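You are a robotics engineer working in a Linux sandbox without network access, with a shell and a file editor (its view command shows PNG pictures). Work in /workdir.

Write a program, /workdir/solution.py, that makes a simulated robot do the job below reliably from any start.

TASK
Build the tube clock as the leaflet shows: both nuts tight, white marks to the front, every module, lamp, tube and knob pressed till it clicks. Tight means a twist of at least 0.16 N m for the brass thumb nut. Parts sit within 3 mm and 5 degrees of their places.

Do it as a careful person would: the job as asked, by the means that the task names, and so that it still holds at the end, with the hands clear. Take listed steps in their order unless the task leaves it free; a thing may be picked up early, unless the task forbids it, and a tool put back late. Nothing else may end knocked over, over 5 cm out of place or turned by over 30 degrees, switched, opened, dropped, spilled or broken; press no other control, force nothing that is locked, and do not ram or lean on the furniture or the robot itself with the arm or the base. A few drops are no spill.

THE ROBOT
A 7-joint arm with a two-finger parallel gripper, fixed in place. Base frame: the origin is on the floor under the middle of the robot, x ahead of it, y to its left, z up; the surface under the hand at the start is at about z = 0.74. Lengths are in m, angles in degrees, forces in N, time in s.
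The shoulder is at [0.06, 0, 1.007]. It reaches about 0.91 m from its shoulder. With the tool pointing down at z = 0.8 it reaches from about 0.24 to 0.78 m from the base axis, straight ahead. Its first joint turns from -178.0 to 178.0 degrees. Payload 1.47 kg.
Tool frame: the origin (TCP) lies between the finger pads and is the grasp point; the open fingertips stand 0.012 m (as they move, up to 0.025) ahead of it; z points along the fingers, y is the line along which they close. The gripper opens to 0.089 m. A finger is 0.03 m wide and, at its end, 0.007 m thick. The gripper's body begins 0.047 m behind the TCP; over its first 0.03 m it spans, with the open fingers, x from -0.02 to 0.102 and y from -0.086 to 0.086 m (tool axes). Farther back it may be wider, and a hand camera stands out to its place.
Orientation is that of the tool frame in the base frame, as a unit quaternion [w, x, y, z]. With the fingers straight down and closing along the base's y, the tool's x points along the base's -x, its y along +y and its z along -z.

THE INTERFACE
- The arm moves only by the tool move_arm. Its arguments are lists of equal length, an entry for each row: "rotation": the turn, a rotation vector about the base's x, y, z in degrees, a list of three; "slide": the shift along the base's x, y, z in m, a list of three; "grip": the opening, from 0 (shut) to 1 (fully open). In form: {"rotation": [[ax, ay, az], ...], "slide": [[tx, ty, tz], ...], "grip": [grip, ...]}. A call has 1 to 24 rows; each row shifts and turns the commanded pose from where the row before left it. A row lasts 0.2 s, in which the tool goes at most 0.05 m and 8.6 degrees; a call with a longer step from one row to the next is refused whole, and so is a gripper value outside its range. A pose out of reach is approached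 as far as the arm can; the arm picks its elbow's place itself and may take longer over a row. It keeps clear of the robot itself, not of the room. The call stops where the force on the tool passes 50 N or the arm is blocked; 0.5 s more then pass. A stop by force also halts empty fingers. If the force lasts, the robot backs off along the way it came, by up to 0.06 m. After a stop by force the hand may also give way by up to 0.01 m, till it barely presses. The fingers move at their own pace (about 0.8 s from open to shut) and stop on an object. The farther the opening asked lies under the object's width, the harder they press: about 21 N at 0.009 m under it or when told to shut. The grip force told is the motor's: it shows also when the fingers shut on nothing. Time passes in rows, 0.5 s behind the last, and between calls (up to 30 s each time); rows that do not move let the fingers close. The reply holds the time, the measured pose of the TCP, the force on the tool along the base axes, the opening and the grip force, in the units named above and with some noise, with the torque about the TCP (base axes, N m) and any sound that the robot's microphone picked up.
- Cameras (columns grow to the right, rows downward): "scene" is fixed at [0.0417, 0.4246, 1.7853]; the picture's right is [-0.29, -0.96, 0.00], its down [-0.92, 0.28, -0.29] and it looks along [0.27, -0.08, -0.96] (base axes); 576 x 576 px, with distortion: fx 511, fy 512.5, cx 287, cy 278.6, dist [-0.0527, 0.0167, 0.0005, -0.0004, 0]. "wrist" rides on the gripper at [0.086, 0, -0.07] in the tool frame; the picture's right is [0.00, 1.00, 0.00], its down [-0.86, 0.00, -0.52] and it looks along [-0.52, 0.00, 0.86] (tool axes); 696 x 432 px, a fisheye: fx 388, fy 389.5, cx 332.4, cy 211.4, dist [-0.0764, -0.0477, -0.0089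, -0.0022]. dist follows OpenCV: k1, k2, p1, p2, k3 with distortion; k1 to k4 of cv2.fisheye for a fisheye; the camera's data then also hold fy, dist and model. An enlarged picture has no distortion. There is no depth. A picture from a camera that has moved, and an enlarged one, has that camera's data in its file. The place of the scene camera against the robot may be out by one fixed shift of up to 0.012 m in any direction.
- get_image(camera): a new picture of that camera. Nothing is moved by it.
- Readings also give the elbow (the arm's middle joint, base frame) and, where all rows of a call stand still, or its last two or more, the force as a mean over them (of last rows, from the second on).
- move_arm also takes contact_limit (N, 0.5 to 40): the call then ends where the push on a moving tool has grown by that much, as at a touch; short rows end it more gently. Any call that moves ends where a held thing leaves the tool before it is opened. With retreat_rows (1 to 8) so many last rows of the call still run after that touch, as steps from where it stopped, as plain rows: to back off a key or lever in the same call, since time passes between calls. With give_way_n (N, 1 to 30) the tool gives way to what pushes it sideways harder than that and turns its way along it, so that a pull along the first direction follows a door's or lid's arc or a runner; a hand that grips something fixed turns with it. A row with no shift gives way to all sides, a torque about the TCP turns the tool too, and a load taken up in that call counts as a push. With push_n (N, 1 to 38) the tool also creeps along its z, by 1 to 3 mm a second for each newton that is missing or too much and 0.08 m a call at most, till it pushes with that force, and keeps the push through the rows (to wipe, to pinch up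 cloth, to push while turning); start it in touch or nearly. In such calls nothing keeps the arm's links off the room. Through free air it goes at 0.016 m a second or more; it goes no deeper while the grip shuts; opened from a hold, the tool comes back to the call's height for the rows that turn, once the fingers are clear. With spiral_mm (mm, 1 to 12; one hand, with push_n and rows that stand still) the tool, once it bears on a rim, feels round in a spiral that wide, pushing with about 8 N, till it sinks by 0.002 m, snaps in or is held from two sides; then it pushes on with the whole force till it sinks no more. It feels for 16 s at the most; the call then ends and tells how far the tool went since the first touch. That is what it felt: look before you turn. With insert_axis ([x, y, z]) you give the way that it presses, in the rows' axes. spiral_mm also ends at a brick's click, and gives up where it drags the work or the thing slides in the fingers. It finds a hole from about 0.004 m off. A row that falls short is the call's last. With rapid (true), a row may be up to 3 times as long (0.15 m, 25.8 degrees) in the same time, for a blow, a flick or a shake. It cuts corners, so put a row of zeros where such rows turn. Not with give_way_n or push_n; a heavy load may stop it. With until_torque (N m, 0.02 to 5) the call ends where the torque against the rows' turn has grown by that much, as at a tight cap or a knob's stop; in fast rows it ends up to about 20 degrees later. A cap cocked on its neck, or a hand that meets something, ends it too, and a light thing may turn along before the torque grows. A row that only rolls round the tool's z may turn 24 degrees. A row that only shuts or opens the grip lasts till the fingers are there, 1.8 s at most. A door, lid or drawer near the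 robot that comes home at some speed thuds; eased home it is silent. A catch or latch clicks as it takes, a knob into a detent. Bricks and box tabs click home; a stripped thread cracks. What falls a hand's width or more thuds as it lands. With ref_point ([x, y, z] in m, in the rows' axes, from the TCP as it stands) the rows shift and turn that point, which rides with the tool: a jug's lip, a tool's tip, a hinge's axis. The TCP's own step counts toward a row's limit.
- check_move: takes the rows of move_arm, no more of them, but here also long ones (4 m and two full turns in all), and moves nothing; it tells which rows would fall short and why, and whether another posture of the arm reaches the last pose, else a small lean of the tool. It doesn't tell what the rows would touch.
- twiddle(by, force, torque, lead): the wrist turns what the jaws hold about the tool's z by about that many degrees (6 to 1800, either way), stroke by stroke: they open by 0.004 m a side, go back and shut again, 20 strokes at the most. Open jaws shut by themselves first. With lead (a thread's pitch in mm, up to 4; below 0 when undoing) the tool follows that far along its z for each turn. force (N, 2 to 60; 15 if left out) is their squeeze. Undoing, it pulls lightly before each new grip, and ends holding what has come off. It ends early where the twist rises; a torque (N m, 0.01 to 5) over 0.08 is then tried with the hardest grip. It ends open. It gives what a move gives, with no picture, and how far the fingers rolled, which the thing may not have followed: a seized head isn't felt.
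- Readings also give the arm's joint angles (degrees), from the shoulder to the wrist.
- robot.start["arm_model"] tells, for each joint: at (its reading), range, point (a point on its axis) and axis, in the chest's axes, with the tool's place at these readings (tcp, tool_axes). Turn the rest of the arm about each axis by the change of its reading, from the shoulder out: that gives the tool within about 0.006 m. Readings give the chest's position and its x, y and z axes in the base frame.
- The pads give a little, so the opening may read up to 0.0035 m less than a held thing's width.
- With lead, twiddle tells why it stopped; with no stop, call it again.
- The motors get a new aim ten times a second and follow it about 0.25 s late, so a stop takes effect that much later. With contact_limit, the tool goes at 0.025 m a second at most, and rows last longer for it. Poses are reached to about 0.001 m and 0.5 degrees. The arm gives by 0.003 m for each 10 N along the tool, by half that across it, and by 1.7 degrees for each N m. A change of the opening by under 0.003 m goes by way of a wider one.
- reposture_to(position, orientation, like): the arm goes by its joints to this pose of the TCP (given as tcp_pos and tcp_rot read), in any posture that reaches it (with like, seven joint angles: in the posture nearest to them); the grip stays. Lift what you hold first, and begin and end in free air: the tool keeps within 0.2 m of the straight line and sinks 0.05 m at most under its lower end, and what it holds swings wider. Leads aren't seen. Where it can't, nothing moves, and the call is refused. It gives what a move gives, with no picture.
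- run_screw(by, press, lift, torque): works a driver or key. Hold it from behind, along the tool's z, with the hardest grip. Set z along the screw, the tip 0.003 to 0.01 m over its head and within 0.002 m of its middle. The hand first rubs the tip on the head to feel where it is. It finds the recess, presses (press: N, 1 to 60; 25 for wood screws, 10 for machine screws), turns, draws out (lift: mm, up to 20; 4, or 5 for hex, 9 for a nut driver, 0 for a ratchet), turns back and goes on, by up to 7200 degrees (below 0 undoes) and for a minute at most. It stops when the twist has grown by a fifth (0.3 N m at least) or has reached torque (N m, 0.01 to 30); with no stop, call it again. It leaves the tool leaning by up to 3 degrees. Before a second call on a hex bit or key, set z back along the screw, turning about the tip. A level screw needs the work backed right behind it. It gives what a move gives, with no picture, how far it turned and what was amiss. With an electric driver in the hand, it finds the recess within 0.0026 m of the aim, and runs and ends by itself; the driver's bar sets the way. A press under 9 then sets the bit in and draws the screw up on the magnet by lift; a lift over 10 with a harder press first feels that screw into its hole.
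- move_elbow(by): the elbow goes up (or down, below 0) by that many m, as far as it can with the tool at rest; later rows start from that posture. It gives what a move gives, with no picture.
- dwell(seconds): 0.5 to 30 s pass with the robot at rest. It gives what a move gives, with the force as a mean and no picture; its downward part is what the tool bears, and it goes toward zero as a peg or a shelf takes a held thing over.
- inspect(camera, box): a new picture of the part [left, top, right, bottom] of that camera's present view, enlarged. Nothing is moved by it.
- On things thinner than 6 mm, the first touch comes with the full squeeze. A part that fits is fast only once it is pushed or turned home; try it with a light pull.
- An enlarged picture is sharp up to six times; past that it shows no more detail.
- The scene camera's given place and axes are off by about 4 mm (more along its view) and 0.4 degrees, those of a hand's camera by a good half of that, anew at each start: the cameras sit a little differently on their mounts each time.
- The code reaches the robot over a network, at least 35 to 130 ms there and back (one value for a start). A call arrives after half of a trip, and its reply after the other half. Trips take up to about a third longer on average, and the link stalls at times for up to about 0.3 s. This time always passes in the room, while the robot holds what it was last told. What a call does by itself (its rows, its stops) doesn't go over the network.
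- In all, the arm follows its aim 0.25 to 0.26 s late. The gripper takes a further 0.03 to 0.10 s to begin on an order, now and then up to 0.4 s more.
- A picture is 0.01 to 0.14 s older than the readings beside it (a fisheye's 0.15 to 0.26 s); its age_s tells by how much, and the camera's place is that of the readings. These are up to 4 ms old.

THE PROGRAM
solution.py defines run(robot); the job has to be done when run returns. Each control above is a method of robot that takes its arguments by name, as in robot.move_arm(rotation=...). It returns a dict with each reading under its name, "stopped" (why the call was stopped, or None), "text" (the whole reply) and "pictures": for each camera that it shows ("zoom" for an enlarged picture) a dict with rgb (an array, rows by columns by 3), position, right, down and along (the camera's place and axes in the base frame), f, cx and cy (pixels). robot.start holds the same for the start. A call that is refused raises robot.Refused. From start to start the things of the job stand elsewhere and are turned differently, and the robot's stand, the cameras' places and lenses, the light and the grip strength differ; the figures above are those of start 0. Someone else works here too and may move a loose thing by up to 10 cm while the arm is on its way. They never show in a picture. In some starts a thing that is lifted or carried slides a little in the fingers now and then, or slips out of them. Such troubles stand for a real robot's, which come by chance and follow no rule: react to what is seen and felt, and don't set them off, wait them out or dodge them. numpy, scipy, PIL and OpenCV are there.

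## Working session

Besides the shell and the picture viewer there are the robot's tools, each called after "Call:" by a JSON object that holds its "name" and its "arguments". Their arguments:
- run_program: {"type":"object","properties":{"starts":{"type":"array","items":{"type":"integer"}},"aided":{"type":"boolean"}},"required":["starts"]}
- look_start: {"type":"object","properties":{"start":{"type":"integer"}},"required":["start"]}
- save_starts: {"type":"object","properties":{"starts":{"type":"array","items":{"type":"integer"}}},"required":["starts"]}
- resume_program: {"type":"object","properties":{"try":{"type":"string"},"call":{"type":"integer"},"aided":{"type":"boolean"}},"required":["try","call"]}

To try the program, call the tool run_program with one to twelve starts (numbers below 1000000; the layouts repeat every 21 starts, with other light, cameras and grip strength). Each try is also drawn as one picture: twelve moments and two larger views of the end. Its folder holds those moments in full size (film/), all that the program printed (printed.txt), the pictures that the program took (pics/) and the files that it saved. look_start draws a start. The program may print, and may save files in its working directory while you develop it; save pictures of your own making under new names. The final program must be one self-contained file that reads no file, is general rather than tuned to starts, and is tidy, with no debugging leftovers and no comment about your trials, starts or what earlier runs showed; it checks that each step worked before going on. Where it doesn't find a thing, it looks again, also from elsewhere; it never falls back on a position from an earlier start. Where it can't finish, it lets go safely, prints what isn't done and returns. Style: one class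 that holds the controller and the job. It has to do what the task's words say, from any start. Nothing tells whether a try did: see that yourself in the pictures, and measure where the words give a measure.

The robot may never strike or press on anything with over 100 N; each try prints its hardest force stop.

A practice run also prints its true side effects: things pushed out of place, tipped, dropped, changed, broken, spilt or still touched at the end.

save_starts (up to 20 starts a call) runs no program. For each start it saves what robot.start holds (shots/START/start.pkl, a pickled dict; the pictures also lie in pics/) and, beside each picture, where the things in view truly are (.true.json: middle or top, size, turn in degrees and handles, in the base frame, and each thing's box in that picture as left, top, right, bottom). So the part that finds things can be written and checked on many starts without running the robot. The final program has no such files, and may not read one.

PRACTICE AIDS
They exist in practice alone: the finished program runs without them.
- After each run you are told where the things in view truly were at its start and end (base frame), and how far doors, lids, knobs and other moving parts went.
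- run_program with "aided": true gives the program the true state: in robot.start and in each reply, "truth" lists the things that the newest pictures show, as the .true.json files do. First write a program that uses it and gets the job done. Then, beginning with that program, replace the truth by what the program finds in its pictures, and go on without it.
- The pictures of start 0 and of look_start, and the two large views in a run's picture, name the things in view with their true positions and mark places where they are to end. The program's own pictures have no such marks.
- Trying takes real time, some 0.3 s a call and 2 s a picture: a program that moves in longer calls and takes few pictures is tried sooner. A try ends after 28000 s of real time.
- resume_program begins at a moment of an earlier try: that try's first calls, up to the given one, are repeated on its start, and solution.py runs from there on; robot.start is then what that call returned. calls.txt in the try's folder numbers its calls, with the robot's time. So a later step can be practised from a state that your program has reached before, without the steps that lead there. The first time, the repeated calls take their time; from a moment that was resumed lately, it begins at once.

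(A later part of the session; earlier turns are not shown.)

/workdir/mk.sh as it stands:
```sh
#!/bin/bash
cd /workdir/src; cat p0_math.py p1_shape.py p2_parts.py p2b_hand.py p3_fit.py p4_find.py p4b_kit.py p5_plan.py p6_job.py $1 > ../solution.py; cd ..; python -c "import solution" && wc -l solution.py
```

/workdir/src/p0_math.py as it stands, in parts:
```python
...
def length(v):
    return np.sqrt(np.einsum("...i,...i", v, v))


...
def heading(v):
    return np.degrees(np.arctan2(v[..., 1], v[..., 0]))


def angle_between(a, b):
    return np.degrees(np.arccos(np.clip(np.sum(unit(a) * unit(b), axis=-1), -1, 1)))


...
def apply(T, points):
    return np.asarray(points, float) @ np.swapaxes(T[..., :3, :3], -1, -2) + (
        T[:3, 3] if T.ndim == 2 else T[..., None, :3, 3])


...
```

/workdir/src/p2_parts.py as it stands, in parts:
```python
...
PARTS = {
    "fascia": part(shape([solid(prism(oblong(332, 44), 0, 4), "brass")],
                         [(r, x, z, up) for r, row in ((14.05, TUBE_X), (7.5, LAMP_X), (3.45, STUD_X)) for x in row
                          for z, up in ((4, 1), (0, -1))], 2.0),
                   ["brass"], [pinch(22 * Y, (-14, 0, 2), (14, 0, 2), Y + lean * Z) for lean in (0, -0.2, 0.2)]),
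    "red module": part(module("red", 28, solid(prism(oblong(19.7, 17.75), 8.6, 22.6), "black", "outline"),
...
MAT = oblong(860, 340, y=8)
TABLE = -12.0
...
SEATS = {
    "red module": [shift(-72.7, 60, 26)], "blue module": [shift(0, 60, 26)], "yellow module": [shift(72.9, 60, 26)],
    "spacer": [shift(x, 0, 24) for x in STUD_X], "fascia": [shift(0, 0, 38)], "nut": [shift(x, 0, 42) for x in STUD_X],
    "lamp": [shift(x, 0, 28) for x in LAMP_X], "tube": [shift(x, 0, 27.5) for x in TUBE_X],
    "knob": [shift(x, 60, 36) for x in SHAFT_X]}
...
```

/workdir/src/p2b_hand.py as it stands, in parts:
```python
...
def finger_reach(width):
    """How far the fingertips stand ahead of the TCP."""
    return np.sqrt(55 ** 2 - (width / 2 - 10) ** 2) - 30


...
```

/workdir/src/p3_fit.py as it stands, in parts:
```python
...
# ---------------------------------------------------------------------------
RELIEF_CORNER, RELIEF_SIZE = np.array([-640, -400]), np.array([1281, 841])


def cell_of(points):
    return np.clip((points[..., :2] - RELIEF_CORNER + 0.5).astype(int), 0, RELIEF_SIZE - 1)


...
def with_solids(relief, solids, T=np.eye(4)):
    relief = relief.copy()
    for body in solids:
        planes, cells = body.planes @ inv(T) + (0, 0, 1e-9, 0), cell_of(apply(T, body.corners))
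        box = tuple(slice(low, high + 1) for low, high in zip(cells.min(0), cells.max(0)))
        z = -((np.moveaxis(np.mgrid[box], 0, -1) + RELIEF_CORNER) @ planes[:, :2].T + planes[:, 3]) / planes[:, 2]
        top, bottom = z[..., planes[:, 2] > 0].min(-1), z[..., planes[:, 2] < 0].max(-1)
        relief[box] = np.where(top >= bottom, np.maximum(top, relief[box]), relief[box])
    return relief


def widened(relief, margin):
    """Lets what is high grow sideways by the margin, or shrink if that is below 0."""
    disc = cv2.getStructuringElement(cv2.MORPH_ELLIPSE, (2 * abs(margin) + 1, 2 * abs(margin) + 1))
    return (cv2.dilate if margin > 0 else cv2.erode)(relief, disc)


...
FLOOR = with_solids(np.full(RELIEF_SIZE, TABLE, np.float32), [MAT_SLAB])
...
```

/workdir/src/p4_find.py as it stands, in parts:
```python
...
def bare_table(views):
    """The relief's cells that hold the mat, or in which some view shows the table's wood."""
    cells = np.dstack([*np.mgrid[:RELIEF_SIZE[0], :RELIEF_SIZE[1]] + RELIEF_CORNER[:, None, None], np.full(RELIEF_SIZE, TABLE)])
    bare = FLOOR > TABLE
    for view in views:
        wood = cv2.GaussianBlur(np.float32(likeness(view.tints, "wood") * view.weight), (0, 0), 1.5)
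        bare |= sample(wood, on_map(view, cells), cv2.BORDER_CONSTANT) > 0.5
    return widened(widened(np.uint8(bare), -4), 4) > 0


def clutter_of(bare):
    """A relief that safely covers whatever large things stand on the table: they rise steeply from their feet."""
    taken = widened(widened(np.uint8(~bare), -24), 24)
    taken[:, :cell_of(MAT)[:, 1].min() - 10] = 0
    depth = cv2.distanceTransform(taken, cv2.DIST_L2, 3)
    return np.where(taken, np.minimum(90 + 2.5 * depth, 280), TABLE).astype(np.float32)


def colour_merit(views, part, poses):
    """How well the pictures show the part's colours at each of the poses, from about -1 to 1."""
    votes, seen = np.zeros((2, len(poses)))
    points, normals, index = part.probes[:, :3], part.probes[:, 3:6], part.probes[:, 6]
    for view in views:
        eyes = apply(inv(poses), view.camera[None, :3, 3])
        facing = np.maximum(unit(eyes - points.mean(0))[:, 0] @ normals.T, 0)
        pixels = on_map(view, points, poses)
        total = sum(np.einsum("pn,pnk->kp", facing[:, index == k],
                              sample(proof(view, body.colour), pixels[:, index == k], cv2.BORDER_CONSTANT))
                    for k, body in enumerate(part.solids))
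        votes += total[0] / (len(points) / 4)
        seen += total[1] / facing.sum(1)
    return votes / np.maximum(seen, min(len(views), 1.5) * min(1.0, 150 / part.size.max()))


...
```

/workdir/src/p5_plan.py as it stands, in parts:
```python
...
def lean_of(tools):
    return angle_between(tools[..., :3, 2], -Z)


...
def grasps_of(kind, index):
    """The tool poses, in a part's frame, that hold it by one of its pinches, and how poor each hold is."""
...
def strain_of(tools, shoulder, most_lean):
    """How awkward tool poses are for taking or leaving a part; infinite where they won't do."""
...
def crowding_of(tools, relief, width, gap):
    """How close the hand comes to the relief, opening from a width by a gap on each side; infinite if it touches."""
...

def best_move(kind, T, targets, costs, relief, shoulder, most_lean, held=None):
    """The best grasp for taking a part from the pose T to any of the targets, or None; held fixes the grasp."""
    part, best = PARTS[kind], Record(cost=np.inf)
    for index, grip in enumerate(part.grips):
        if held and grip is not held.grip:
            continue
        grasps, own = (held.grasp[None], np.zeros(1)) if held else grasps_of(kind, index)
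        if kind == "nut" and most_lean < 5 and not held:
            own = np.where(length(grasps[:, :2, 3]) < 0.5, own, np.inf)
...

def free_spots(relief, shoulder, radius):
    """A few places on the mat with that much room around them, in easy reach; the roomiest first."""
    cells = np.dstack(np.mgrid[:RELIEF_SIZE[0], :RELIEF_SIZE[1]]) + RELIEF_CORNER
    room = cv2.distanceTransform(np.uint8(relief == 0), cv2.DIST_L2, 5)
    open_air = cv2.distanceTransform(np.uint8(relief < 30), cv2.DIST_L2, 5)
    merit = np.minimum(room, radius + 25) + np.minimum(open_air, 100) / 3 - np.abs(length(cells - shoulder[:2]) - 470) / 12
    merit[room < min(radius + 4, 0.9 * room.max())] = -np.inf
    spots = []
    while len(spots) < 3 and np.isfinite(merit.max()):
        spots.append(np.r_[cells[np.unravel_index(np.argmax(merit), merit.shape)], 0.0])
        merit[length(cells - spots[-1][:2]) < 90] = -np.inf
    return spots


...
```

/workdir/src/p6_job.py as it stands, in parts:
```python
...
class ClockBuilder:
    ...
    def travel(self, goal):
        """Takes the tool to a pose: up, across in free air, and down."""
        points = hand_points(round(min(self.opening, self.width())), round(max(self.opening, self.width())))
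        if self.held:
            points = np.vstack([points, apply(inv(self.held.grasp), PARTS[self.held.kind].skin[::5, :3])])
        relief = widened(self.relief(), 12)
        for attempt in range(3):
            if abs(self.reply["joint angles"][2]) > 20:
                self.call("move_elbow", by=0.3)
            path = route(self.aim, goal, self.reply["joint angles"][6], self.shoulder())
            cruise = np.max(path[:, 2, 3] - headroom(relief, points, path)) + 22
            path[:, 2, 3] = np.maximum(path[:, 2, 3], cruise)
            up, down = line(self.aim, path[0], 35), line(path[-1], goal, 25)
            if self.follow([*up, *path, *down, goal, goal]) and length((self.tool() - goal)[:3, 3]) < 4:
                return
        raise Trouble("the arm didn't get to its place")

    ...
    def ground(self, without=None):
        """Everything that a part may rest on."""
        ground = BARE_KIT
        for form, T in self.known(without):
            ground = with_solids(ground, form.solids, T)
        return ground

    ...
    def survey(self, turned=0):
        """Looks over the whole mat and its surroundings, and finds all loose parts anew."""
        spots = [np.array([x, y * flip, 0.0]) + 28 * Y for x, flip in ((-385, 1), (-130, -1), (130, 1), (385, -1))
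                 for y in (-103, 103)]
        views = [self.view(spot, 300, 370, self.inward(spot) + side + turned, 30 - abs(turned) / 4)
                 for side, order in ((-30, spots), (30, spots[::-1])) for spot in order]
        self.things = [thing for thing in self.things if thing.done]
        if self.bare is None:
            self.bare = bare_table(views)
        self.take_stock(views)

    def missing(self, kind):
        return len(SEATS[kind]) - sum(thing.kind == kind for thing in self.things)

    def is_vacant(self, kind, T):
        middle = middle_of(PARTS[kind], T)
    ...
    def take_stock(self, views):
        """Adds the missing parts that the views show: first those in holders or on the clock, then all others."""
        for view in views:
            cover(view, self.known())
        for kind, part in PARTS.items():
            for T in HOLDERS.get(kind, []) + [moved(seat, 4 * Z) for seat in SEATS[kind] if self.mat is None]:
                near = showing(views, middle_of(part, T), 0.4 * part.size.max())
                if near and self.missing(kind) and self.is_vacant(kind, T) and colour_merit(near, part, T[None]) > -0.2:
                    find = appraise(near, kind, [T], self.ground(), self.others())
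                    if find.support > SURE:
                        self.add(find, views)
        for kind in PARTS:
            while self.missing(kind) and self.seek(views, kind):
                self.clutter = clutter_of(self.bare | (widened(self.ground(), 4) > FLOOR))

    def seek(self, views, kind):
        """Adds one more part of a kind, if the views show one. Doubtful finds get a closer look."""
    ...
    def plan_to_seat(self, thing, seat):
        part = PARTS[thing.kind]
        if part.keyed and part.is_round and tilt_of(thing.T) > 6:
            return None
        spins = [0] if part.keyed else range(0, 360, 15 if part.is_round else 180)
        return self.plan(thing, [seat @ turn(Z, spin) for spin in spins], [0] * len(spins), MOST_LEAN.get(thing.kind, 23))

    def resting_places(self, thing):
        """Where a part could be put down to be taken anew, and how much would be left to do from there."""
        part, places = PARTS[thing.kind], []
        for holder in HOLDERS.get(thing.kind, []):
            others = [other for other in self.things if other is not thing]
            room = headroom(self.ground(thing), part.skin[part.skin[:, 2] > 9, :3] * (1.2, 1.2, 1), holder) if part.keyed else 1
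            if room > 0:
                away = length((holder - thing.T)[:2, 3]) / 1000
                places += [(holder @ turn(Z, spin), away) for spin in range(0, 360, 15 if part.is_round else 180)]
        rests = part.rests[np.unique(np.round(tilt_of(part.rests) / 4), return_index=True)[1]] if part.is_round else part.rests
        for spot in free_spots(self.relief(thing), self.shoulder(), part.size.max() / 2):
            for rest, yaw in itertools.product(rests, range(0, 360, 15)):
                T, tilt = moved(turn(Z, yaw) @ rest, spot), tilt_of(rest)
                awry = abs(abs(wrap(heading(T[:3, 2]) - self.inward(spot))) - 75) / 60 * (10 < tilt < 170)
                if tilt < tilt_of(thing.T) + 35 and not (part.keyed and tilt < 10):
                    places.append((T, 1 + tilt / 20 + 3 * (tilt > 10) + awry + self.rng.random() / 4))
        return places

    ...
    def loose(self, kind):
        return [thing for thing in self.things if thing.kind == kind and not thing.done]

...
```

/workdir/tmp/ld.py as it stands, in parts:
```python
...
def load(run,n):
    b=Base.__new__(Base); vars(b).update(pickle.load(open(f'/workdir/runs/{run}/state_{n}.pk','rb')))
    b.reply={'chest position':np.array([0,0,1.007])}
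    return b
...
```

View /workdir/tmp/a.png

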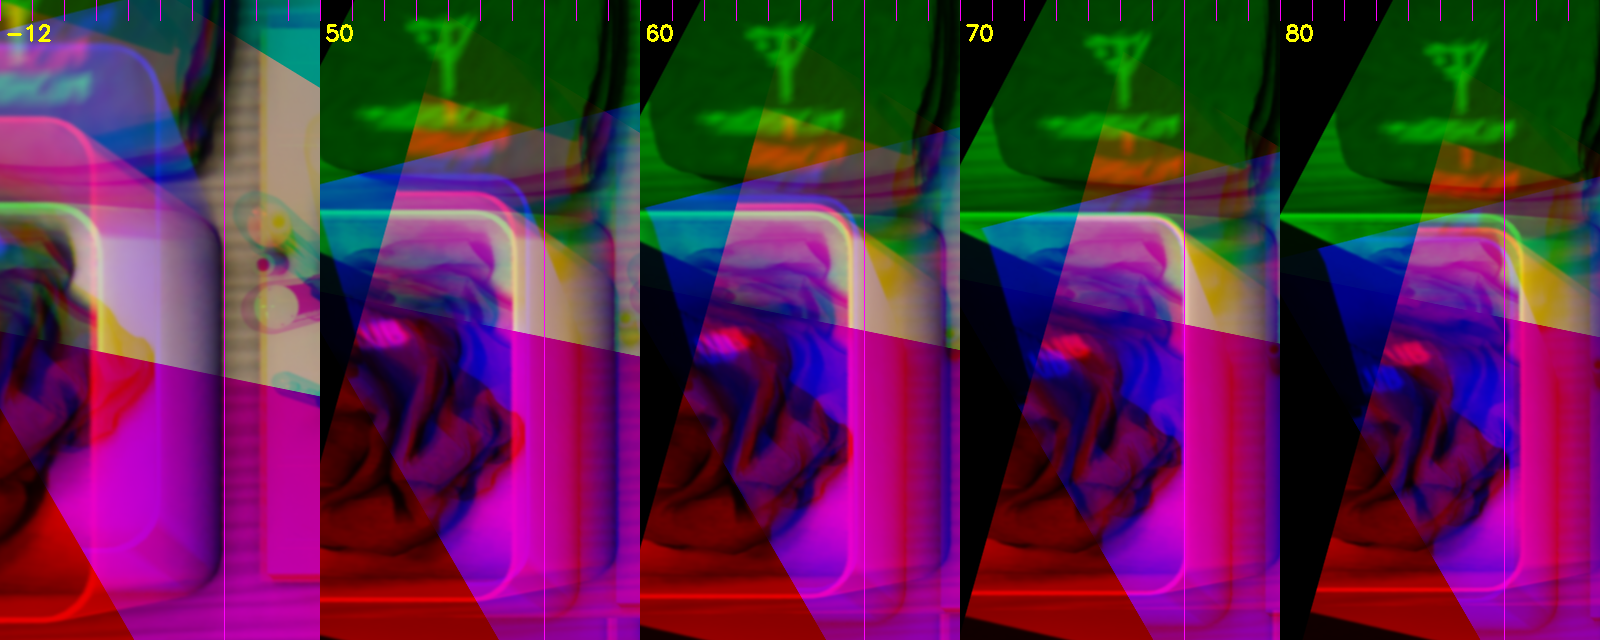

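```bash
cd /workdir && awk '$1>=62 && $1<=130' runs/013_start12/log.txt | grep '   \.' | grep -v move_e | sed 's/ q \[[^]]*\]//' | cut -c1-230
```

```text
  62   144    . move_a 11  [-214.6   92.   155.4] lean 9 F [-0.4  0.8 -0.5] Mz 0.01 w 88.4   
  64   152    . move_a 24  [-253.7  103.8   77.9] lean 2 F [-0.1 -0.4  0.9] Mz 0.02 w 40.8   
  65   154    . move_a 7  [-260.7  105.9   61.4] lean 0 F [ 0.4 -0.4  0.5] Mz -0.01 w 40.8   
  67   156    . move_a 1  [-261.6  106.4   52.7] lean 0 F [0.6 0.6 0.5] Mz -0.01 w 40.8   
  68   157    . move_a 4 {'contact_limit': 4} [-261.2  106.7   34.3] lean 0 F [-0.6 -0.3 -0.3] Mz -0.01 w 40.8   
  69   158    . move_a 1  [-261.   107.2   34.4] lean 0 F [-0.4 -0.6  1. ] Mz 0.00 w 28.0   
  70   160    . move_a 5 {'contact_limit': 15} [-260.7  107.5   50.3] lean 0 F [ 0.   1.3 -0.1] Mz 0.03 w 28.0   part [-255.1  107.4   20.9]
  72   164    . move_a 11  [-77.6  59.2  72. ] lean 0 F [-0.6 -0.8 -0.6] Mz 0.00 w 28.0   part [-71.9  59.2  42.6]
  74   165    . move_a 1  [-78.   60.   68.1] lean 1 F [-0.1  1.1  0.2] Mz -0.03 w 28.0   part [-72.1  60.   39.3]
  75   166    . move_a 4 {'contact_limit': 3} [-78.2  59.7  60.2] lean 1 F [ 0.7  1.3 -2. ] Mz 0.01 w 28.0 stopped in row 4: the force on the tool changed by as much as was asked; th  part [-72.2  59.7  31.4]
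  76   169    . move_a 9 {'push_n': 14} [-78.2  59.8  54.6] lean 0 F [ 1.1 -8.1 12.5] Mz -0.05 w 28.0  {'heard': 'snap'} part [-72.1  59.9  25.9]
  77   170    . move_a 1  [-78.2  59.8  54.7] lean 0 F [-0.6  0.2 -1. ] Mz 0.01 w 40.7   
  78   172    . move_a 5  [-78.4  59.   77.1] lean 0 F [-0.1 -0.7  0.5] Mz -0.02 w 40.7   
  81   179    . move_a 24  [-268.8   91.7  139. ] lean 7 F [ 0.1 -0.6 -0.2] Mz -0.03 w 88.6   
  82   181    . move_a 7  [-304.6   98.9  153.6] lean 9 F [-1.2 -0.5 -0.2] Mz 0.00 w 88.6   
  84   188    . move_a 20  [-345.6  106.4   60.2] lean 0 F [-0.3  0.3  0.2] Mz -0.01 w 40.5   
  86   189    . move_a 1  [-346.1  107.1   52.1] lean 0 F [-0.2  0.5  0.3] Mz -0.05 w 40.5   
  87   191    . move_a 4 {'contact_limit': 4} [-345.5  107.6   34.9] lean 0 F [-0.8  0.  -0.2] Mz 0.00 w 40.5   
  88   192    . move_a 1  [-345.4  107.7   34.7] lean 0 F [ 0.6  0.5 -0.3] Mz -0.06 w 28.3   
  89   193    . move_a 5 {'contact_limit': 15} [-345.3  108.5   49.9] lean 0 F [ 0.   0.8 -0.9] Mz 0.00 w 28.3   part [-345.4  108.5   20.2]
  90   198    . move_a 19  [ 0.5 60.7 73.9] lean 0 F [ 0.1 -0.4  0.6] Mz 0.00 w 28.3   part [ 0.5 60.5 44.2]
  92   199    . move_a 1  [ 0.5 59.8 69.4] lean 0 F [ 0.1  1.1 -0.7] Mz 0.00 w 28.3   part [ 0.4 59.9 39.7]
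  93   200    . move_a 4 {'contact_limit': 3} [ 0.3 59.7 61.8] lean 0 F [-0.4 -0.4 -1.5] Mz -0.04 w 28.3 stopped in row 3: the force on the tool changed by as much as was asked; th  part [ 0.3 59.8 32.1]
  94   203    . move_a 9 {'push_n': 14} [ 0.  59.9 55.6] lean 0 F [-0.4 -7.7 13.3] Mz -0.01 w 28.3  {'heard': 'snap'} part [ 0.  60.1 25.9]
  95   204    . move_a 1  [ 0.  59.9 55.7] lean 0 F [-0.6 -0.3 -0.4] Mz 0.00 w 40.7   
  96   206    . move_a 5  [ 1.  60.6 75.8] lean 0 F [-0.5  1.1 -0.3] Mz -0.02 w 40.7   
  98   210    . move_a 15  [269.5  69.5 153.5] lean 9 F [-1.   0.   0.2] Mz -0.01 w 88.6   
 101   218    . move_a 17  [259.4 108.1  62.2] lean 0 F [-0.4 -0.4  0.1] Mz -0.01 w 40.7   
 103   219    . move_a 1  [260.  107.4  52.7] lean 0 F [ 0.1 -0.1 -0.8] Mz 0.03 w 40.7   
 104   220    . move_a 4 {'contact_limit': 4} [261.3 107.6  35.5] lean 0 F [-0.6  0.8 -0.4] Mz -0.02 w 40.7   
 105   222    . move_a 1  [261.3 107.6  35.2] lean 0 F [-0.3  1.  -0.4] Mz 0.02 w 28.0   
 106   223    . move_a 5 {'contact_limit': 15} [261.4 108.4  51.6] lean 0 F [-0.3 -0.3  0. ] Mz 0.00 w 28.0   part [254.9 108.4  22.3]
 107   226    . move_a 11  [80.2 61.3 72. ] lean 0 F [-0.6 -0.4  0.2] Mz 0.02 w 28.0   part [73.6 61.2 42.7]
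 109   227    . move_a 1  [80.2 61.5 68.8] lean 0 F [-1.  -0.4 -0.5] Mz -0.02 w 28.0   part [74.  61.4 39. ]
 110   228    . move_a 4 {'contact_limit': 3} [79.1 60.1 61.8] lean 0 F [ 0.4  1.3 -1.6] Mz -0.03 w 28.0 stopped in row 4: the force on the tool changed by as much as was asked; th  part [72.8 60.  32. ]
 111   231    . move_a 9 {'push_n': 14} [78.7 60.3 56.1] lean 0 F [-0.3 -8.3 14.3] Mz 0.08 w 28.0  {'heard': 'snap'} part [72.4 60.2 26.3]
 112   233    . move_a 1  [78.7 60.2 56.1] lean 0 F [1.  0.6 0.6] Mz 0.02 w 40.7   
 113   234    . move_a 5  [79.2 59.4 77.2] lean 0 F [-0.1  0.2  0.5] Mz 0.01 w 40.7   
 115   238    . move_a 15  [-303.9 -110.7  137.7] lean 9 F [ 0.1 -0.  -0.7] Mz 0.01 w 88.5   
 117   249    . move_a 23  [-339.7 -109.4   57.1] lean 0 F [ 0.1 -0.4 -1. ] Mz -0.01 w 27.0   
 119   250    . move_a 1  [-340.3 -109.1   46.8] lean 0 F [0.2 0.1 0.7] Mz 0.02 w 27.0   
 120   251    . move_a 4 {'contact_limit': 4} [-340.4 -109.7   28.2] lean 0 F [0.1 0.8 0.5] Mz 0.02 w 27.0   
 121   252    . move_a 1  [-340.4 -109.6   28.1] lean 0 F [ 0.1 -0.8  0.9] Mz -0.05 w 14.2   
 122   254    . move_a 4 {'contact_limit': 15} [-341.9 -109.1   44.2] lean 0 F [-0.5  0.4 -0.1] Mz 0.04 w 14.2   part [-342.3 -108.6   16.1]
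 124   258    . move_a 11  [-153.     0.7   87.3] lean 0 F [ 0.6 -0.4 -0.1] Mz -0.01 w 14.2   part [-153.6    1.2   59.2]
 126   258    . move_a 1  [-151.4   -0.5   81.5] lean 0 F [-0.1  0.4  0.5] Mz 0.03 w 14.2   part [-151.6   -0.1   53.6]
 127   261    . move_a 8 {'contact_limit': 3} [-151.1   -1.1   51.5] lean 0 F [-0.6 -0.2  1.5] Mz -0.04 w 14.2 stopped in row 8: the force on the tool changed by as much as was asked; th  part [-151.4   -0.6   23.6]
 128   262    . move_a 1  [-151.1   -1.1   51.5] lean 0 F [ 0.1 -0.8 -0.5] Mz 0.00 w 26.7   
 129   264    . move_a 5  [-150.9   -1.1   78.4] lean 0 F [-0.6 -0.7  0. ] Mz -0.02 w 26.7   
```

```bash
cd /workdir && cp -r src src_bak2 && python - <<'EOF'
import re
def sub(f,a,b):
    s=open('src/'+f).read(); assert s.count(a)==1,(f,a,s.count(a)); open('src/'+f,'w').write(s.replace(a,b))
s=open('src/p4_find.py').read()
a=s.index('def clutter_of'); b=s.index('def colour_merit')
s=s[:a]+'''def clutter_of(bare):
    """A relief that covers the large things on the table. Behind the clock, where the leaflet stands, they are tall."""
    taken = widened(widened(np.uint8(~bare), -24), 27)
    taken[:, :cell_of(MAT)[:, 1].min() - 12] = 0
    behind = (np.abs(CELLS[..., 0]) < 280) & (CELLS[..., 1] > MAT[:, 1].max())
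    rise = np.where(behind, 2.5, 0.08) * cv2.distanceTransform(taken, cv2.DIST_L2, 3)
    return np.where(taken, np.minimum(73 + rise, 280), TABLE).astype(np.float32)


'''+s[b:]
open('src/p4_find.py','w').write(s)
sub('p4_find.py',"    cells = np.dstack([*np.mgrid[:RELIEF_SIZE[0], :RELIEF_SIZE[1]] + RELIEF_CORNER[:, None, None], np.full(RELIEF_SIZE, TABLE)])\n    bare = FLOOR > TABLE\n",
 "    cells, bare = np.dstack([CELLS, np.full(RELIEF_SIZE, TABLE)]), FLOOR > TABLE\n")
sub('p3_fit.py',"np.array([1281, 841])\n","np.array([1281, 841])\nCELLS = np.dstack(np.mgrid[:RELIEF_SIZE[0], :RELIEF_SIZE[1]]) + RELIEF_CORNER\n")
sub('p3_fit.py',"z = -((np.moveaxis(np.mgrid[box], 0, -1) + RELIEF_CORNER) @ planes[:, :2].T","z = -(CELLS[box] @ planes[:, :2].T")
s=open('src/p5_plan.py').read()
a=s.index('def best_move'); b=s.index('def free_spots')
s=s[:a]+'''def best_move(kind, T, targets, costs, relief, shoulder, most_lean):
    """The best grasp for taking a part from the pose T to any of the targets, or None."""
    best = Record(cost=np.inf)
    for index, grip in enumerate(PARTS[kind].grips):
        grasps, own = grasps_of(kind, index)
        own = own + strain_of(T @ grasps, shoulder, 56)
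        if most_lean < 5:
            own[length(grasps[:, :2, 3]) > 0.5] = np.inf
        for gap, extra in ((6.5, 0), (3.5, 0.5)):
            for chosen in cheapest(own + extra + costs.min(), best, 400):
                taking = own[chosen] + extra + crowding_of(T @ grasps[chosen], relief, grip.width, gap)
                lean = angle_between(-targets[:, None, 2, :3], grasps[chosen, :3, 2])
                both = np.where(lean <= most_lean, taking + costs[:, None], np.inf)
                for pairs in itertools.islice(cheapest(both + lean / 40 + (lean / 50) ** 2, best, 500), 12):
                    t, g = np.unravel_index(pairs, both.shape)
                    tools = targets[t] @ grasps[chosen[g]]
                    cost = both[t, g] + strain_of(tools, shoulder, most_lean)
                    cost[cost < best.cost] += crowding_of(tools[cost < best.cost], relief, grip.width, gap)
                    k = np.argmin(cost)
                    if cost[k] < best.cost:
                        vars(best).update(cost=cost[k], grip=grip, gap=gap, grasp=grasps[chosen[g[k]]], target=targets[t[k]])
    return best if np.isfinite(best.cost) else None


'''+s[b:]
s=s.replace('def best_move','''def cheapest(costs, best, count):
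    """Yields batches of flat indices by rising cost, as long as they may beat the best so far."""
    order = np.argsort(costs, axis=None)[:np.isfinite(costs).sum()]
    for start in range(0, len(order), count):
        if costs.flat[order[start]] < best.cost - 0.05:
            yield order[start:start + count]


def best_move''')
s=s.replace("    cells = np.dstack(np.mgrid[:RELIEF_SIZE[0], :RELIEF_SIZE[1]]) + RELIEF_CORNER\n","").replace("length(cells -","length(CELLS -").replace("np.r_[cells[","np.r_[CELLS[")
open('src/p5_plan.py','w').write(s)
sub('p6_job.py','if abs(self.reply["joint angles"][2]) > 20:','if abs(self.reply["joint angles"][2]) > 40:')
sub('p6_job.py',"            others = [other for other in self.things if other is not thing]\n            room","            room")
sub('p6_job.py',"""            while self.missing(kind) and self.seek(views, kind):
                self.clutter = clutter_of(self.bare | (widened(self.ground(), 4) > FLOOR))
""","""            while self.missing(kind) and self.seek(views, kind):
                self.note_clutter()
""")
sub('p6_job.py',"""            self.bare = bare_table(views)
        self.take_stock(views)
""","""            self.bare = bare_table(views)
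            self.note_clutter()
        self.take_stock(views)

    def note_clutter(self):
        self.clutter = clutter_of(self.bare | (widened(self.ground(), 4) > widened(FLOOR, 4)))
""")
EOF
./mk.sh dev_tail.py && python tmp/pl1.py && cd tmp && cat > q.py <<'EOF'
from ld import *
b=load('013_start12',130); b.note_clutter()
th=b.loose('spacer')[0]
t=time.time(); m=b.plan_to_seat(th,SEATS['spacer'][1]); print(time.time()-t)
if m:
    G = th.T @ m.grasp; H = m.target @ m.grasp
    print('cost %.2f w %.0f gap %.1f' % (m.cost, m.grip.width, m.gap), 'tip', apply(m.grasp, finger_reach(m.grip.width) * Z), 'lean %.0f -> %.0f cam %.0f -> %.0f' % (lean_of(G), lean_of(H), heading(G[:3, 0]), heading(H[:3, 0])))
EOF
python q.py
```

```text
1634 solution.py
dict_keys(['stopped', 'text', 'clock', 'tcp_pos', 'tcp_rot', 'wrist_force', 'ft_torque', 'width', 'grip_force', 'joint angles', 'elbow', 'chest position', 'chest axes', 'pictures', 'arm_model'])
[394.2 346.4 752. ] -46.0 [  17.  -481.   255.2] 3.5022494792938232
1.8s red module cost 0.13 w 28 gap 6.5 tip [-6.   0.   4.3] lean 0 -> 0 cam 180 -> 180 last -65 -80
1.5s blue module cost 0.12 w 28 gap 6.5 tip [0.  0.  4.3] lean 0 -> 0 cam 90 -> 0 last 32 92
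1.5s yellow module cost 0.14 w 28 gap 6.5 tip [6.  0.  4.3] lean 0 -> 0 cam 0 -> 0 last 67 83
1.2s spacer cost 1.17 w 14 gap 6.5 tip [0.  0.  3.5] lean 0 -> 0 cam 120 -> 135 last 6 -26
0.4s spacer cost 1.18 w 14 gap 6.5 tip [0.  0.  3.5] lean 0 -> 0 cam 135 -> 45 last -4 29
1.8s fascia cost 0.18 w 44 gap 6.5 tip [ 0.   0.  -1.5] lean 0 -> 0 cam 180 -> 180 last -87 -88
1.0s nut cost 0.05 w 24 gap 6.5 tip [0. 0. 3.] lean 0 -> 0 cam 60 -> 105 last -2 4
0.3s nut cost 0.05 w 24 gap 6.5 tip [0. 0. 3.] lean 0 -> 0 cam 45 -> 75 last 7 -1
0.9s lamp cost 0.11 w 12 gap 6.5 tip [ 0.   0.  29.3] lean 0 -> 0 cam 120 -> 120 last 13 -22
0.2s lamp cost 0.11 w 12 gap 6.5 tip [ 0.   0.  29.3] lean 0 -> 0 cam 75 -> 75 last -25 11
1.2s tube cost 0.11 w 25 gap 6.5 tip [ 0.  0. 35.] lean 0 -> 0 cam 105 -> 105 last 13 0
0.3s tube cost 0.14 w 25 gap 6.5 tip [ 0.  0. 35.] lean 0 -> 0 cam 150 -> 150 last -26 -49
0.2s tube cost 0.16 w 25 gap 6.5 tip [ 0.  0. 35.] lean 0 -> 0 cam 30 -> 30 last 35 64
0.3s tube cost 0.15 w 25 gap 6.5 tip [ 0.  0. 35.] lean 0 -> 0 cam 30 -> 30 last 29 60
0.2s tube cost 0.14 w 25 gap 6.5 tip [ 0.  0. 35.] lean 0 -> 0 cam 30 -> 30 last 24 53
0.2s tube cost 0.17 w 25 gap 6.5 tip [ 0.  0. 35.] lean 0 -> 0 cam 150 -> 150 last -21 -71
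1.0s knob cost 1.00 w 22 gap 6.5 tip [0.  0.  2.9] lean 0 -> 0 cam 60 -> 105 last 2 1
0.2s knob cost 1.00 w 22 gap 6.5 tip [0.  0.  2.9] lean 0 -> 0 cam 60 -> 75 last -2 2
0.8424458503723145
cost 1.20 w 14 gap 6.5 tip [0.  0.  3.5] lean 0 -> 0 cam 172 -> 45
```

Call:
{"name": "run_program", "arguments": {"starts": [12,0,9,4], "aided": true}}

```text
start 12: the program ran to its end; ended at 1156 s after 384 calls; force stops 0; side effects: none; picture: runs/014_start12/film.png
truly, at the start (base frame, m): brass spacer middle [0.076, 0.515, 0.759], turned 102.0 degrees; gold fascia middle [0.316, 0.274, 0.768], turned -45.0 degrees; brass thumb nut middle [0.495, 0.099, 0.76], turned -45.0 degrees; brass thumb nut middle [0.537, 0.057, 0.76], turned -45.0 degrees; digit tube middle [0.23, 0.541, 0.793], turned -45.0 degrees; digit tube middle [0.184, 0.587, 0.793], turned -10.0 degrees; digit tube middle [0.138, 0.633, 0.793], turned -95.0 degrees; digit tube middle [0.583, 0.187, 0.793], turned -25.0 degrees; digit tube middle [0.629, 0.142, 0.793], turned -115.0 degrees; digit tube middle [0.675, 0.096, 0.793], turned -45.0 degrees; colon lamp middle [0.088, 0.576, 0.787], turned -45.0 degrees; colon lamp middle [0.619, 0.046, 0.787], turned -45.0 degrees; red power module middle [0.29, 0.608, 0.768], turned -45.0 degrees; blue timer module middle [0.226, 0.672, 0.766], turned 45.0 degrees; yellow receiver module middle [0.65, 0.248, 0.767], turned -45.0 degrees; cream setting knob middle [0.7, 0.198, 0.761], turned -45.0 degrees
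truly, at the end (base frame, m): gold fascia middle [0.394, 0.35, 0.792], turned -45.0 degrees; brass thumb nut middle [0.286, 0.459, 0.802], turned -116.0 degrees; brass thumb nut middle [0.501, 0.244, 0.802], turned -175.0 degrees; digit tube middle [0.23, 0.541, 0.793], turned -45.0 degrees; digit tube middle [0.184, 0.587, 0.793], turned -10.0 degrees; digit tube middle [0.138, 0.633, 0.793], turned -95.0 degrees; digit tube middle [0.583, 0.187, 0.793], turned -25.0 degrees; digit tube middle [0.629, 0.142, 0.793], turned -115.0 degrees; digit tube middle [0.675, 0.096, 0.793], turned -45.0 degrees; colon lamp middle [0.088, 0.576, 0.787], turned -45.0 degrees; colon lamp middle [0.619, 0.046, 0.787], turned -45.0 degrees; red power module middle [0.385, 0.445, 0.79], turned -45.0 degrees; blue timer module middle [0.436, 0.393, 0.787], turned -45.0 degrees; yellow receiver module middle [0.487, 0.343, 0.788], turned -45.0 degrees; cream setting knob middle [0.7, 0.198, 0.761], turned -45.0 degrees; cream setting knob middle [0.739, 0.159, 0.761], turned -45.0 degrees
Trying again: the lamp isn't where it was.
Trying again: the lamp isn't where it was.
Trying again: the lamp isn't where it was.
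Trying again: the lamp isn't where it was.
Trying again: the lamp isn't where it was.
Trying again: the lamp isn't where it was.
Trying again: the lamp isn't where it was.
Trying again: the lamp isn't where it was.
Giving up: a lamp couldn't be put in place.
Not done: lamp, tube, knob.

start 0: the program ran to its end; ended at 3032 s after 905 calls; force stops 0; side effects: none; picture: runs/014_start0/film.png
truly, at the start (base frame, m): brass spacer middle [0.148, 0.54, 0.759], turned 58.0 degrees; brass spacer middle [0.292, 0.62, 0.759], turned -37.0 degrees; gold fascia middle [0.245, 0.344, 0.768], turned -45.0 degrees; brass thumb nut middle [0.424, 0.17, 0.76], turned -45.0 degrees; brass thumb nut middle [0.467, 0.127, 0.76], turned -45.0 degrees; digit tube middle [0.159, 0.612, 0.793], turned -45.0 degrees; digit tube middle [0.075, 0.61, 0.765], turned 135.0 degrees; digit tube middle [0.067, 0.704, 0.793], turned -95.0 degrees; digit tube middle [0.513, 0.258, 0.793], turned -25.0 degrees; digit tube middle [0.559, 0.212, 0.793], turned -115.0 degrees; digit tube middle [0.605, 0.166, 0.793], turned -45.0 degrees; colon lamp middle [0.018, 0.647, 0.787], turned -45.0 degrees; colon lamp middle [0.548, 0.117, 0.787], turned -45.0 degrees; red power module middle [0.219, 0.679, 0.768], turned -45.0 degrees; blue timer module middle [0.155, 0.742, 0.766], turned 45.0 degrees; yellow receiver module middle [0.581, 0.293, 0.762], turned 163.0 degrees
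truly, at the end (base frame, m): gold fascia middle [0.316, 0.417, 0.796], turned -48.0 degrees; brass thumb nut middle [0.215, 0.529, 0.802], turned -116.0 degrees; brass thumb nut middle [0.419, 0.304, 0.81], turned -116.0 degrees; digit tube middle [0.159, 0.612, 0.793], turned -45.0 degrees; digit tube middle [0.113, 0.659, 0.793], turned -74.0 degrees; digit tube middle [0.067, 0.704, 0.793], turned -95.0 degrees; digit tube middle [0.512, 0.258, 0.793], turned -25.0 degrees; digit tube middle [0.558, 0.212, 0.793], turned -115.0 degrees; digit tube middle [0.604, 0.166, 0.793], turned -45.0 degrees; colon lamp middle [0.017, 0.647, 0.787], turned -44.0 degrees; colon lamp middle [0.548, 0.117, 0.787], turned -45.0 degrees; red power module middle [0.313, 0.511, 0.792], turned -48.0 degrees; blue timer module middle [0.362, 0.457, 0.791], turned -48.0 degrees; yellow receiver module middle [0.41, 0.403, 0.794], turned -48.0 degrees; cream setting knob middle [0.629, 0.269, 0.761], turned -45.0 degrees; cream setting knob middle [0.649, 0.22, 0.761], turned 105.0 degrees
Trying again: the spacer is no longer where it was.
Trying again: the spacer isn't where it was.
Trying again: the nut isn't tight.
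Trying again: the nut isn't where it was.
Trying again: the nut isn't where it was.
Trying again: the nut isn't where it was.
Trying again: the nut isn't where it was.
Trying again: the nut can't be taken as it lies.
Trying again: the nut can't be taken as it lies.
Trying again: the nut can't be taken as it lies.
Giving up: a nut couldn't be put in place.
Not done: nut, lamp, tube, knob.

start 9: the program ran to its end; ended at 441 s after 184 calls; force stops 0; side effects: none; picture: runs/014_start9/film.png
truly, at the start (base frame, m): brass spacer middle [0.052, 0.504, 0.747], turned -47.0 degrees; brass spacer middle [0.141, 0.499, 0.759], turned 35.0 degrees; gold fascia middle [0.316, 0.344, 0.768], turned -45.0 degrees; brass thumb nut middle [0.498, 0.147, 0.76], turned -88.0 degrees; brass thumb nut middle [0.537, 0.127, 0.76], turned -45.0 degrees; digit tube middle [0.23, 0.612, 0.793], turned -45.0 degrees; digit tube middle [0.184, 0.658, 0.793], turned -10.0 degrees; digit tube middle [0.138, 0.704, 0.793], turned -95.0 degrees; digit tube middle [0.583, 0.258, 0.793], turned -25.0 degrees; digit tube middle [0.629, 0.212, 0.793], turned -115.0 degrees; digit tube middle [0.675, 0.166, 0.793], turned -45.0 degrees; colon lamp middle [0.088, 0.647, 0.787], turned -45.0 degrees; colon lamp middle [0.619, 0.117, 0.787], turned -45.0 degrees; red power module middle [0.29, 0.679, 0.768], turned -45.0 degrees; blue timer module middle [0.226, 0.743, 0.766], turned 45.0 degrees; yellow receiver module middle [0.65, 0.318, 0.767], turned -45.0 degrees
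truly, at the end (base frame, m): brass spacer middle [0.052, 0.504, 0.747], turned -47.0 degrees; brass spacer middle [0.286, 0.53, 0.783], turned 38.0 degrees; gold fascia middle [0.316, 0.344, 0.768], turned -45.0 degrees; brass thumb nut middle [0.498, 0.147, 0.76], turned -88.0 degrees; brass thumb nut middle [0.537, 0.127, 0.76], turned -45.0 degrees; digit tube middle [0.23, 0.612, 0.793], turned -45.0 degrees; digit tube middle [0.184, 0.658, 0.793], turned -10.0 degrees; digit tube middle [0.138, 0.704, 0.793], turned -95.0 degrees; digit tube middle [0.583, 0.258, 0.793], turned -25.0 degrees; digit tube middle [0.629, 0.212, 0.793], turned -115.0 degrees; digit tube middle [0.675, 0.166, 0.793], turned -45.0 degrees; colon lamp middle [0.088, 0.647, 0.787], turned -45.0 degrees; colon lamp middle [0.619, 0.117, 0.787], turned -45.0 degrees; red power module middle [0.385, 0.516, 0.79], turned -45.0 degrees; blue timer module middle [0.436, 0.465, 0.787], turned -45.0 degrees; yellow receiver module middle [0.487, 0.414, 0.788], turned -45.0 degrees
Trying again: the spacer can't be taken as it lies.
Trying again: the spacer can't be taken as it lies.
Trying again: the spacer can't be taken as it lies.
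Trying again: the spacer can't be taken as it lies.
Trying again: the spacer can't be taken as it lies.
Trying again: the spacer can't be taken as it lies.
Trying again: the spacer can't be taken as it lies.
Trying again: the spacer can't be taken as it lies.
Giving up: a spacer couldn't be put in place.
Not done: spacer, fascia, nut, lamp, tube, knob.

start 4: the program ran to its end; ended at 278 s after 126 calls; force stops 0; side effects: none; picture: runs/014_start4/film.png
truly, at the start (base frame, m): brass spacer middle [0.385, 0.623, 0.759], turned -48.0 degrees; brass spacer middle [0.324, 0.66, 0.759], turned -145.0 degrees; gold fascia middle [0.245, 0.415, 0.768], turned -45.0 degrees; brass thumb nut middle [0.424, 0.24, 0.76], turned -45.0 degrees; brass thumb nut middle [0.467, 0.198, 0.76], turned -45.0 degrees; digit tube middle [0.203, 0.651, 0.776], turned -82.0 degrees; digit tube middle [0.113, 0.728, 0.793], turned -10.0 degrees; digit tube middle [0.067, 0.774, 0.793], turned -95.0 degrees; digit tube middle [0.513, 0.329, 0.793], turned -25.0 degrees; digit tube middle [0.559, 0.283, 0.793], turned -115.0 degrees; digit tube middle [0.605, 0.237, 0.793], turned -45.0 degrees; colon lamp middle [0.018, 0.718, 0.787], turned -45.0 degrees; colon lamp middle [0.548, 0.187, 0.787], turned -45.0 degrees; red power module middle [0.219, 0.75, 0.768], turned -45.0 degrees; blue timer module middle [0.156, 0.813, 0.766], turned 45.0 degrees; yellow receiver module middle [0.58, 0.389, 0.767], turned -45.0 degrees
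truly, at the end (base frame, m): brass spacer middle [0.385, 0.623, 0.759], turned -48.0 degrees; brass spacer middle [0.324, 0.66, 0.759], turned -145.0 degrees; gold fascia middle [0.245, 0.415, 0.768], turned -45.0 degrees; brass thumb nut middle [0.424, 0.24, 0.76], turned -45.0 degrees; brass thumb nut middle [0.467, 0.198, 0.76], turned -45.0 degrees; digit tube middle [0.159, 0.683, 0.793], turned 82.0 degrees; digit tube middle [0.113, 0.728, 0.793], turned -10.0 degrees; digit tube middle [0.067, 0.774, 0.793], turned -95.0 degrees; digit tube middle [0.513, 0.329, 0.793], turned -25.0 degrees; digit tube middle [0.559, 0.283, 0.793], turned -115.0 degrees; digit tube middle [0.605, 0.237, 0.793], turned -45.0 degrees; colon lamp middle [0.018, 0.718, 0.787], turned -45.0 degrees; colon lamp middle [0.548, 0.187, 0.787], turned -45.0 degrees; red power module middle [0.315, 0.587, 0.791], turned -46.0 degrees; blue timer module middle [0.156, 0.813, 0.766], turned 45.0 degrees; yellow receiver module middle [0.58, 0.389, 0.767], turned -45.0 degrees
Trying again: the blue module can't be taken as it lies.
Trying again: the blue module can't be taken as it lies.
Trying again: the blue module can't be taken as it lies.
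Trying again: the blue module can't be taken as it lies.
Trying again: the blue module can't be taken as it lies.
Trying again: the blue module can't be taken as it lies.
Trying again: the blue module can't be taken as it lies.
Trying again: the blue module can't be taken as it lies.
Giving up: a blue module couldn't be put in place.
Not done: blue module, yellow module, spacer, fascia, nut, lamp, tube, knob.
```

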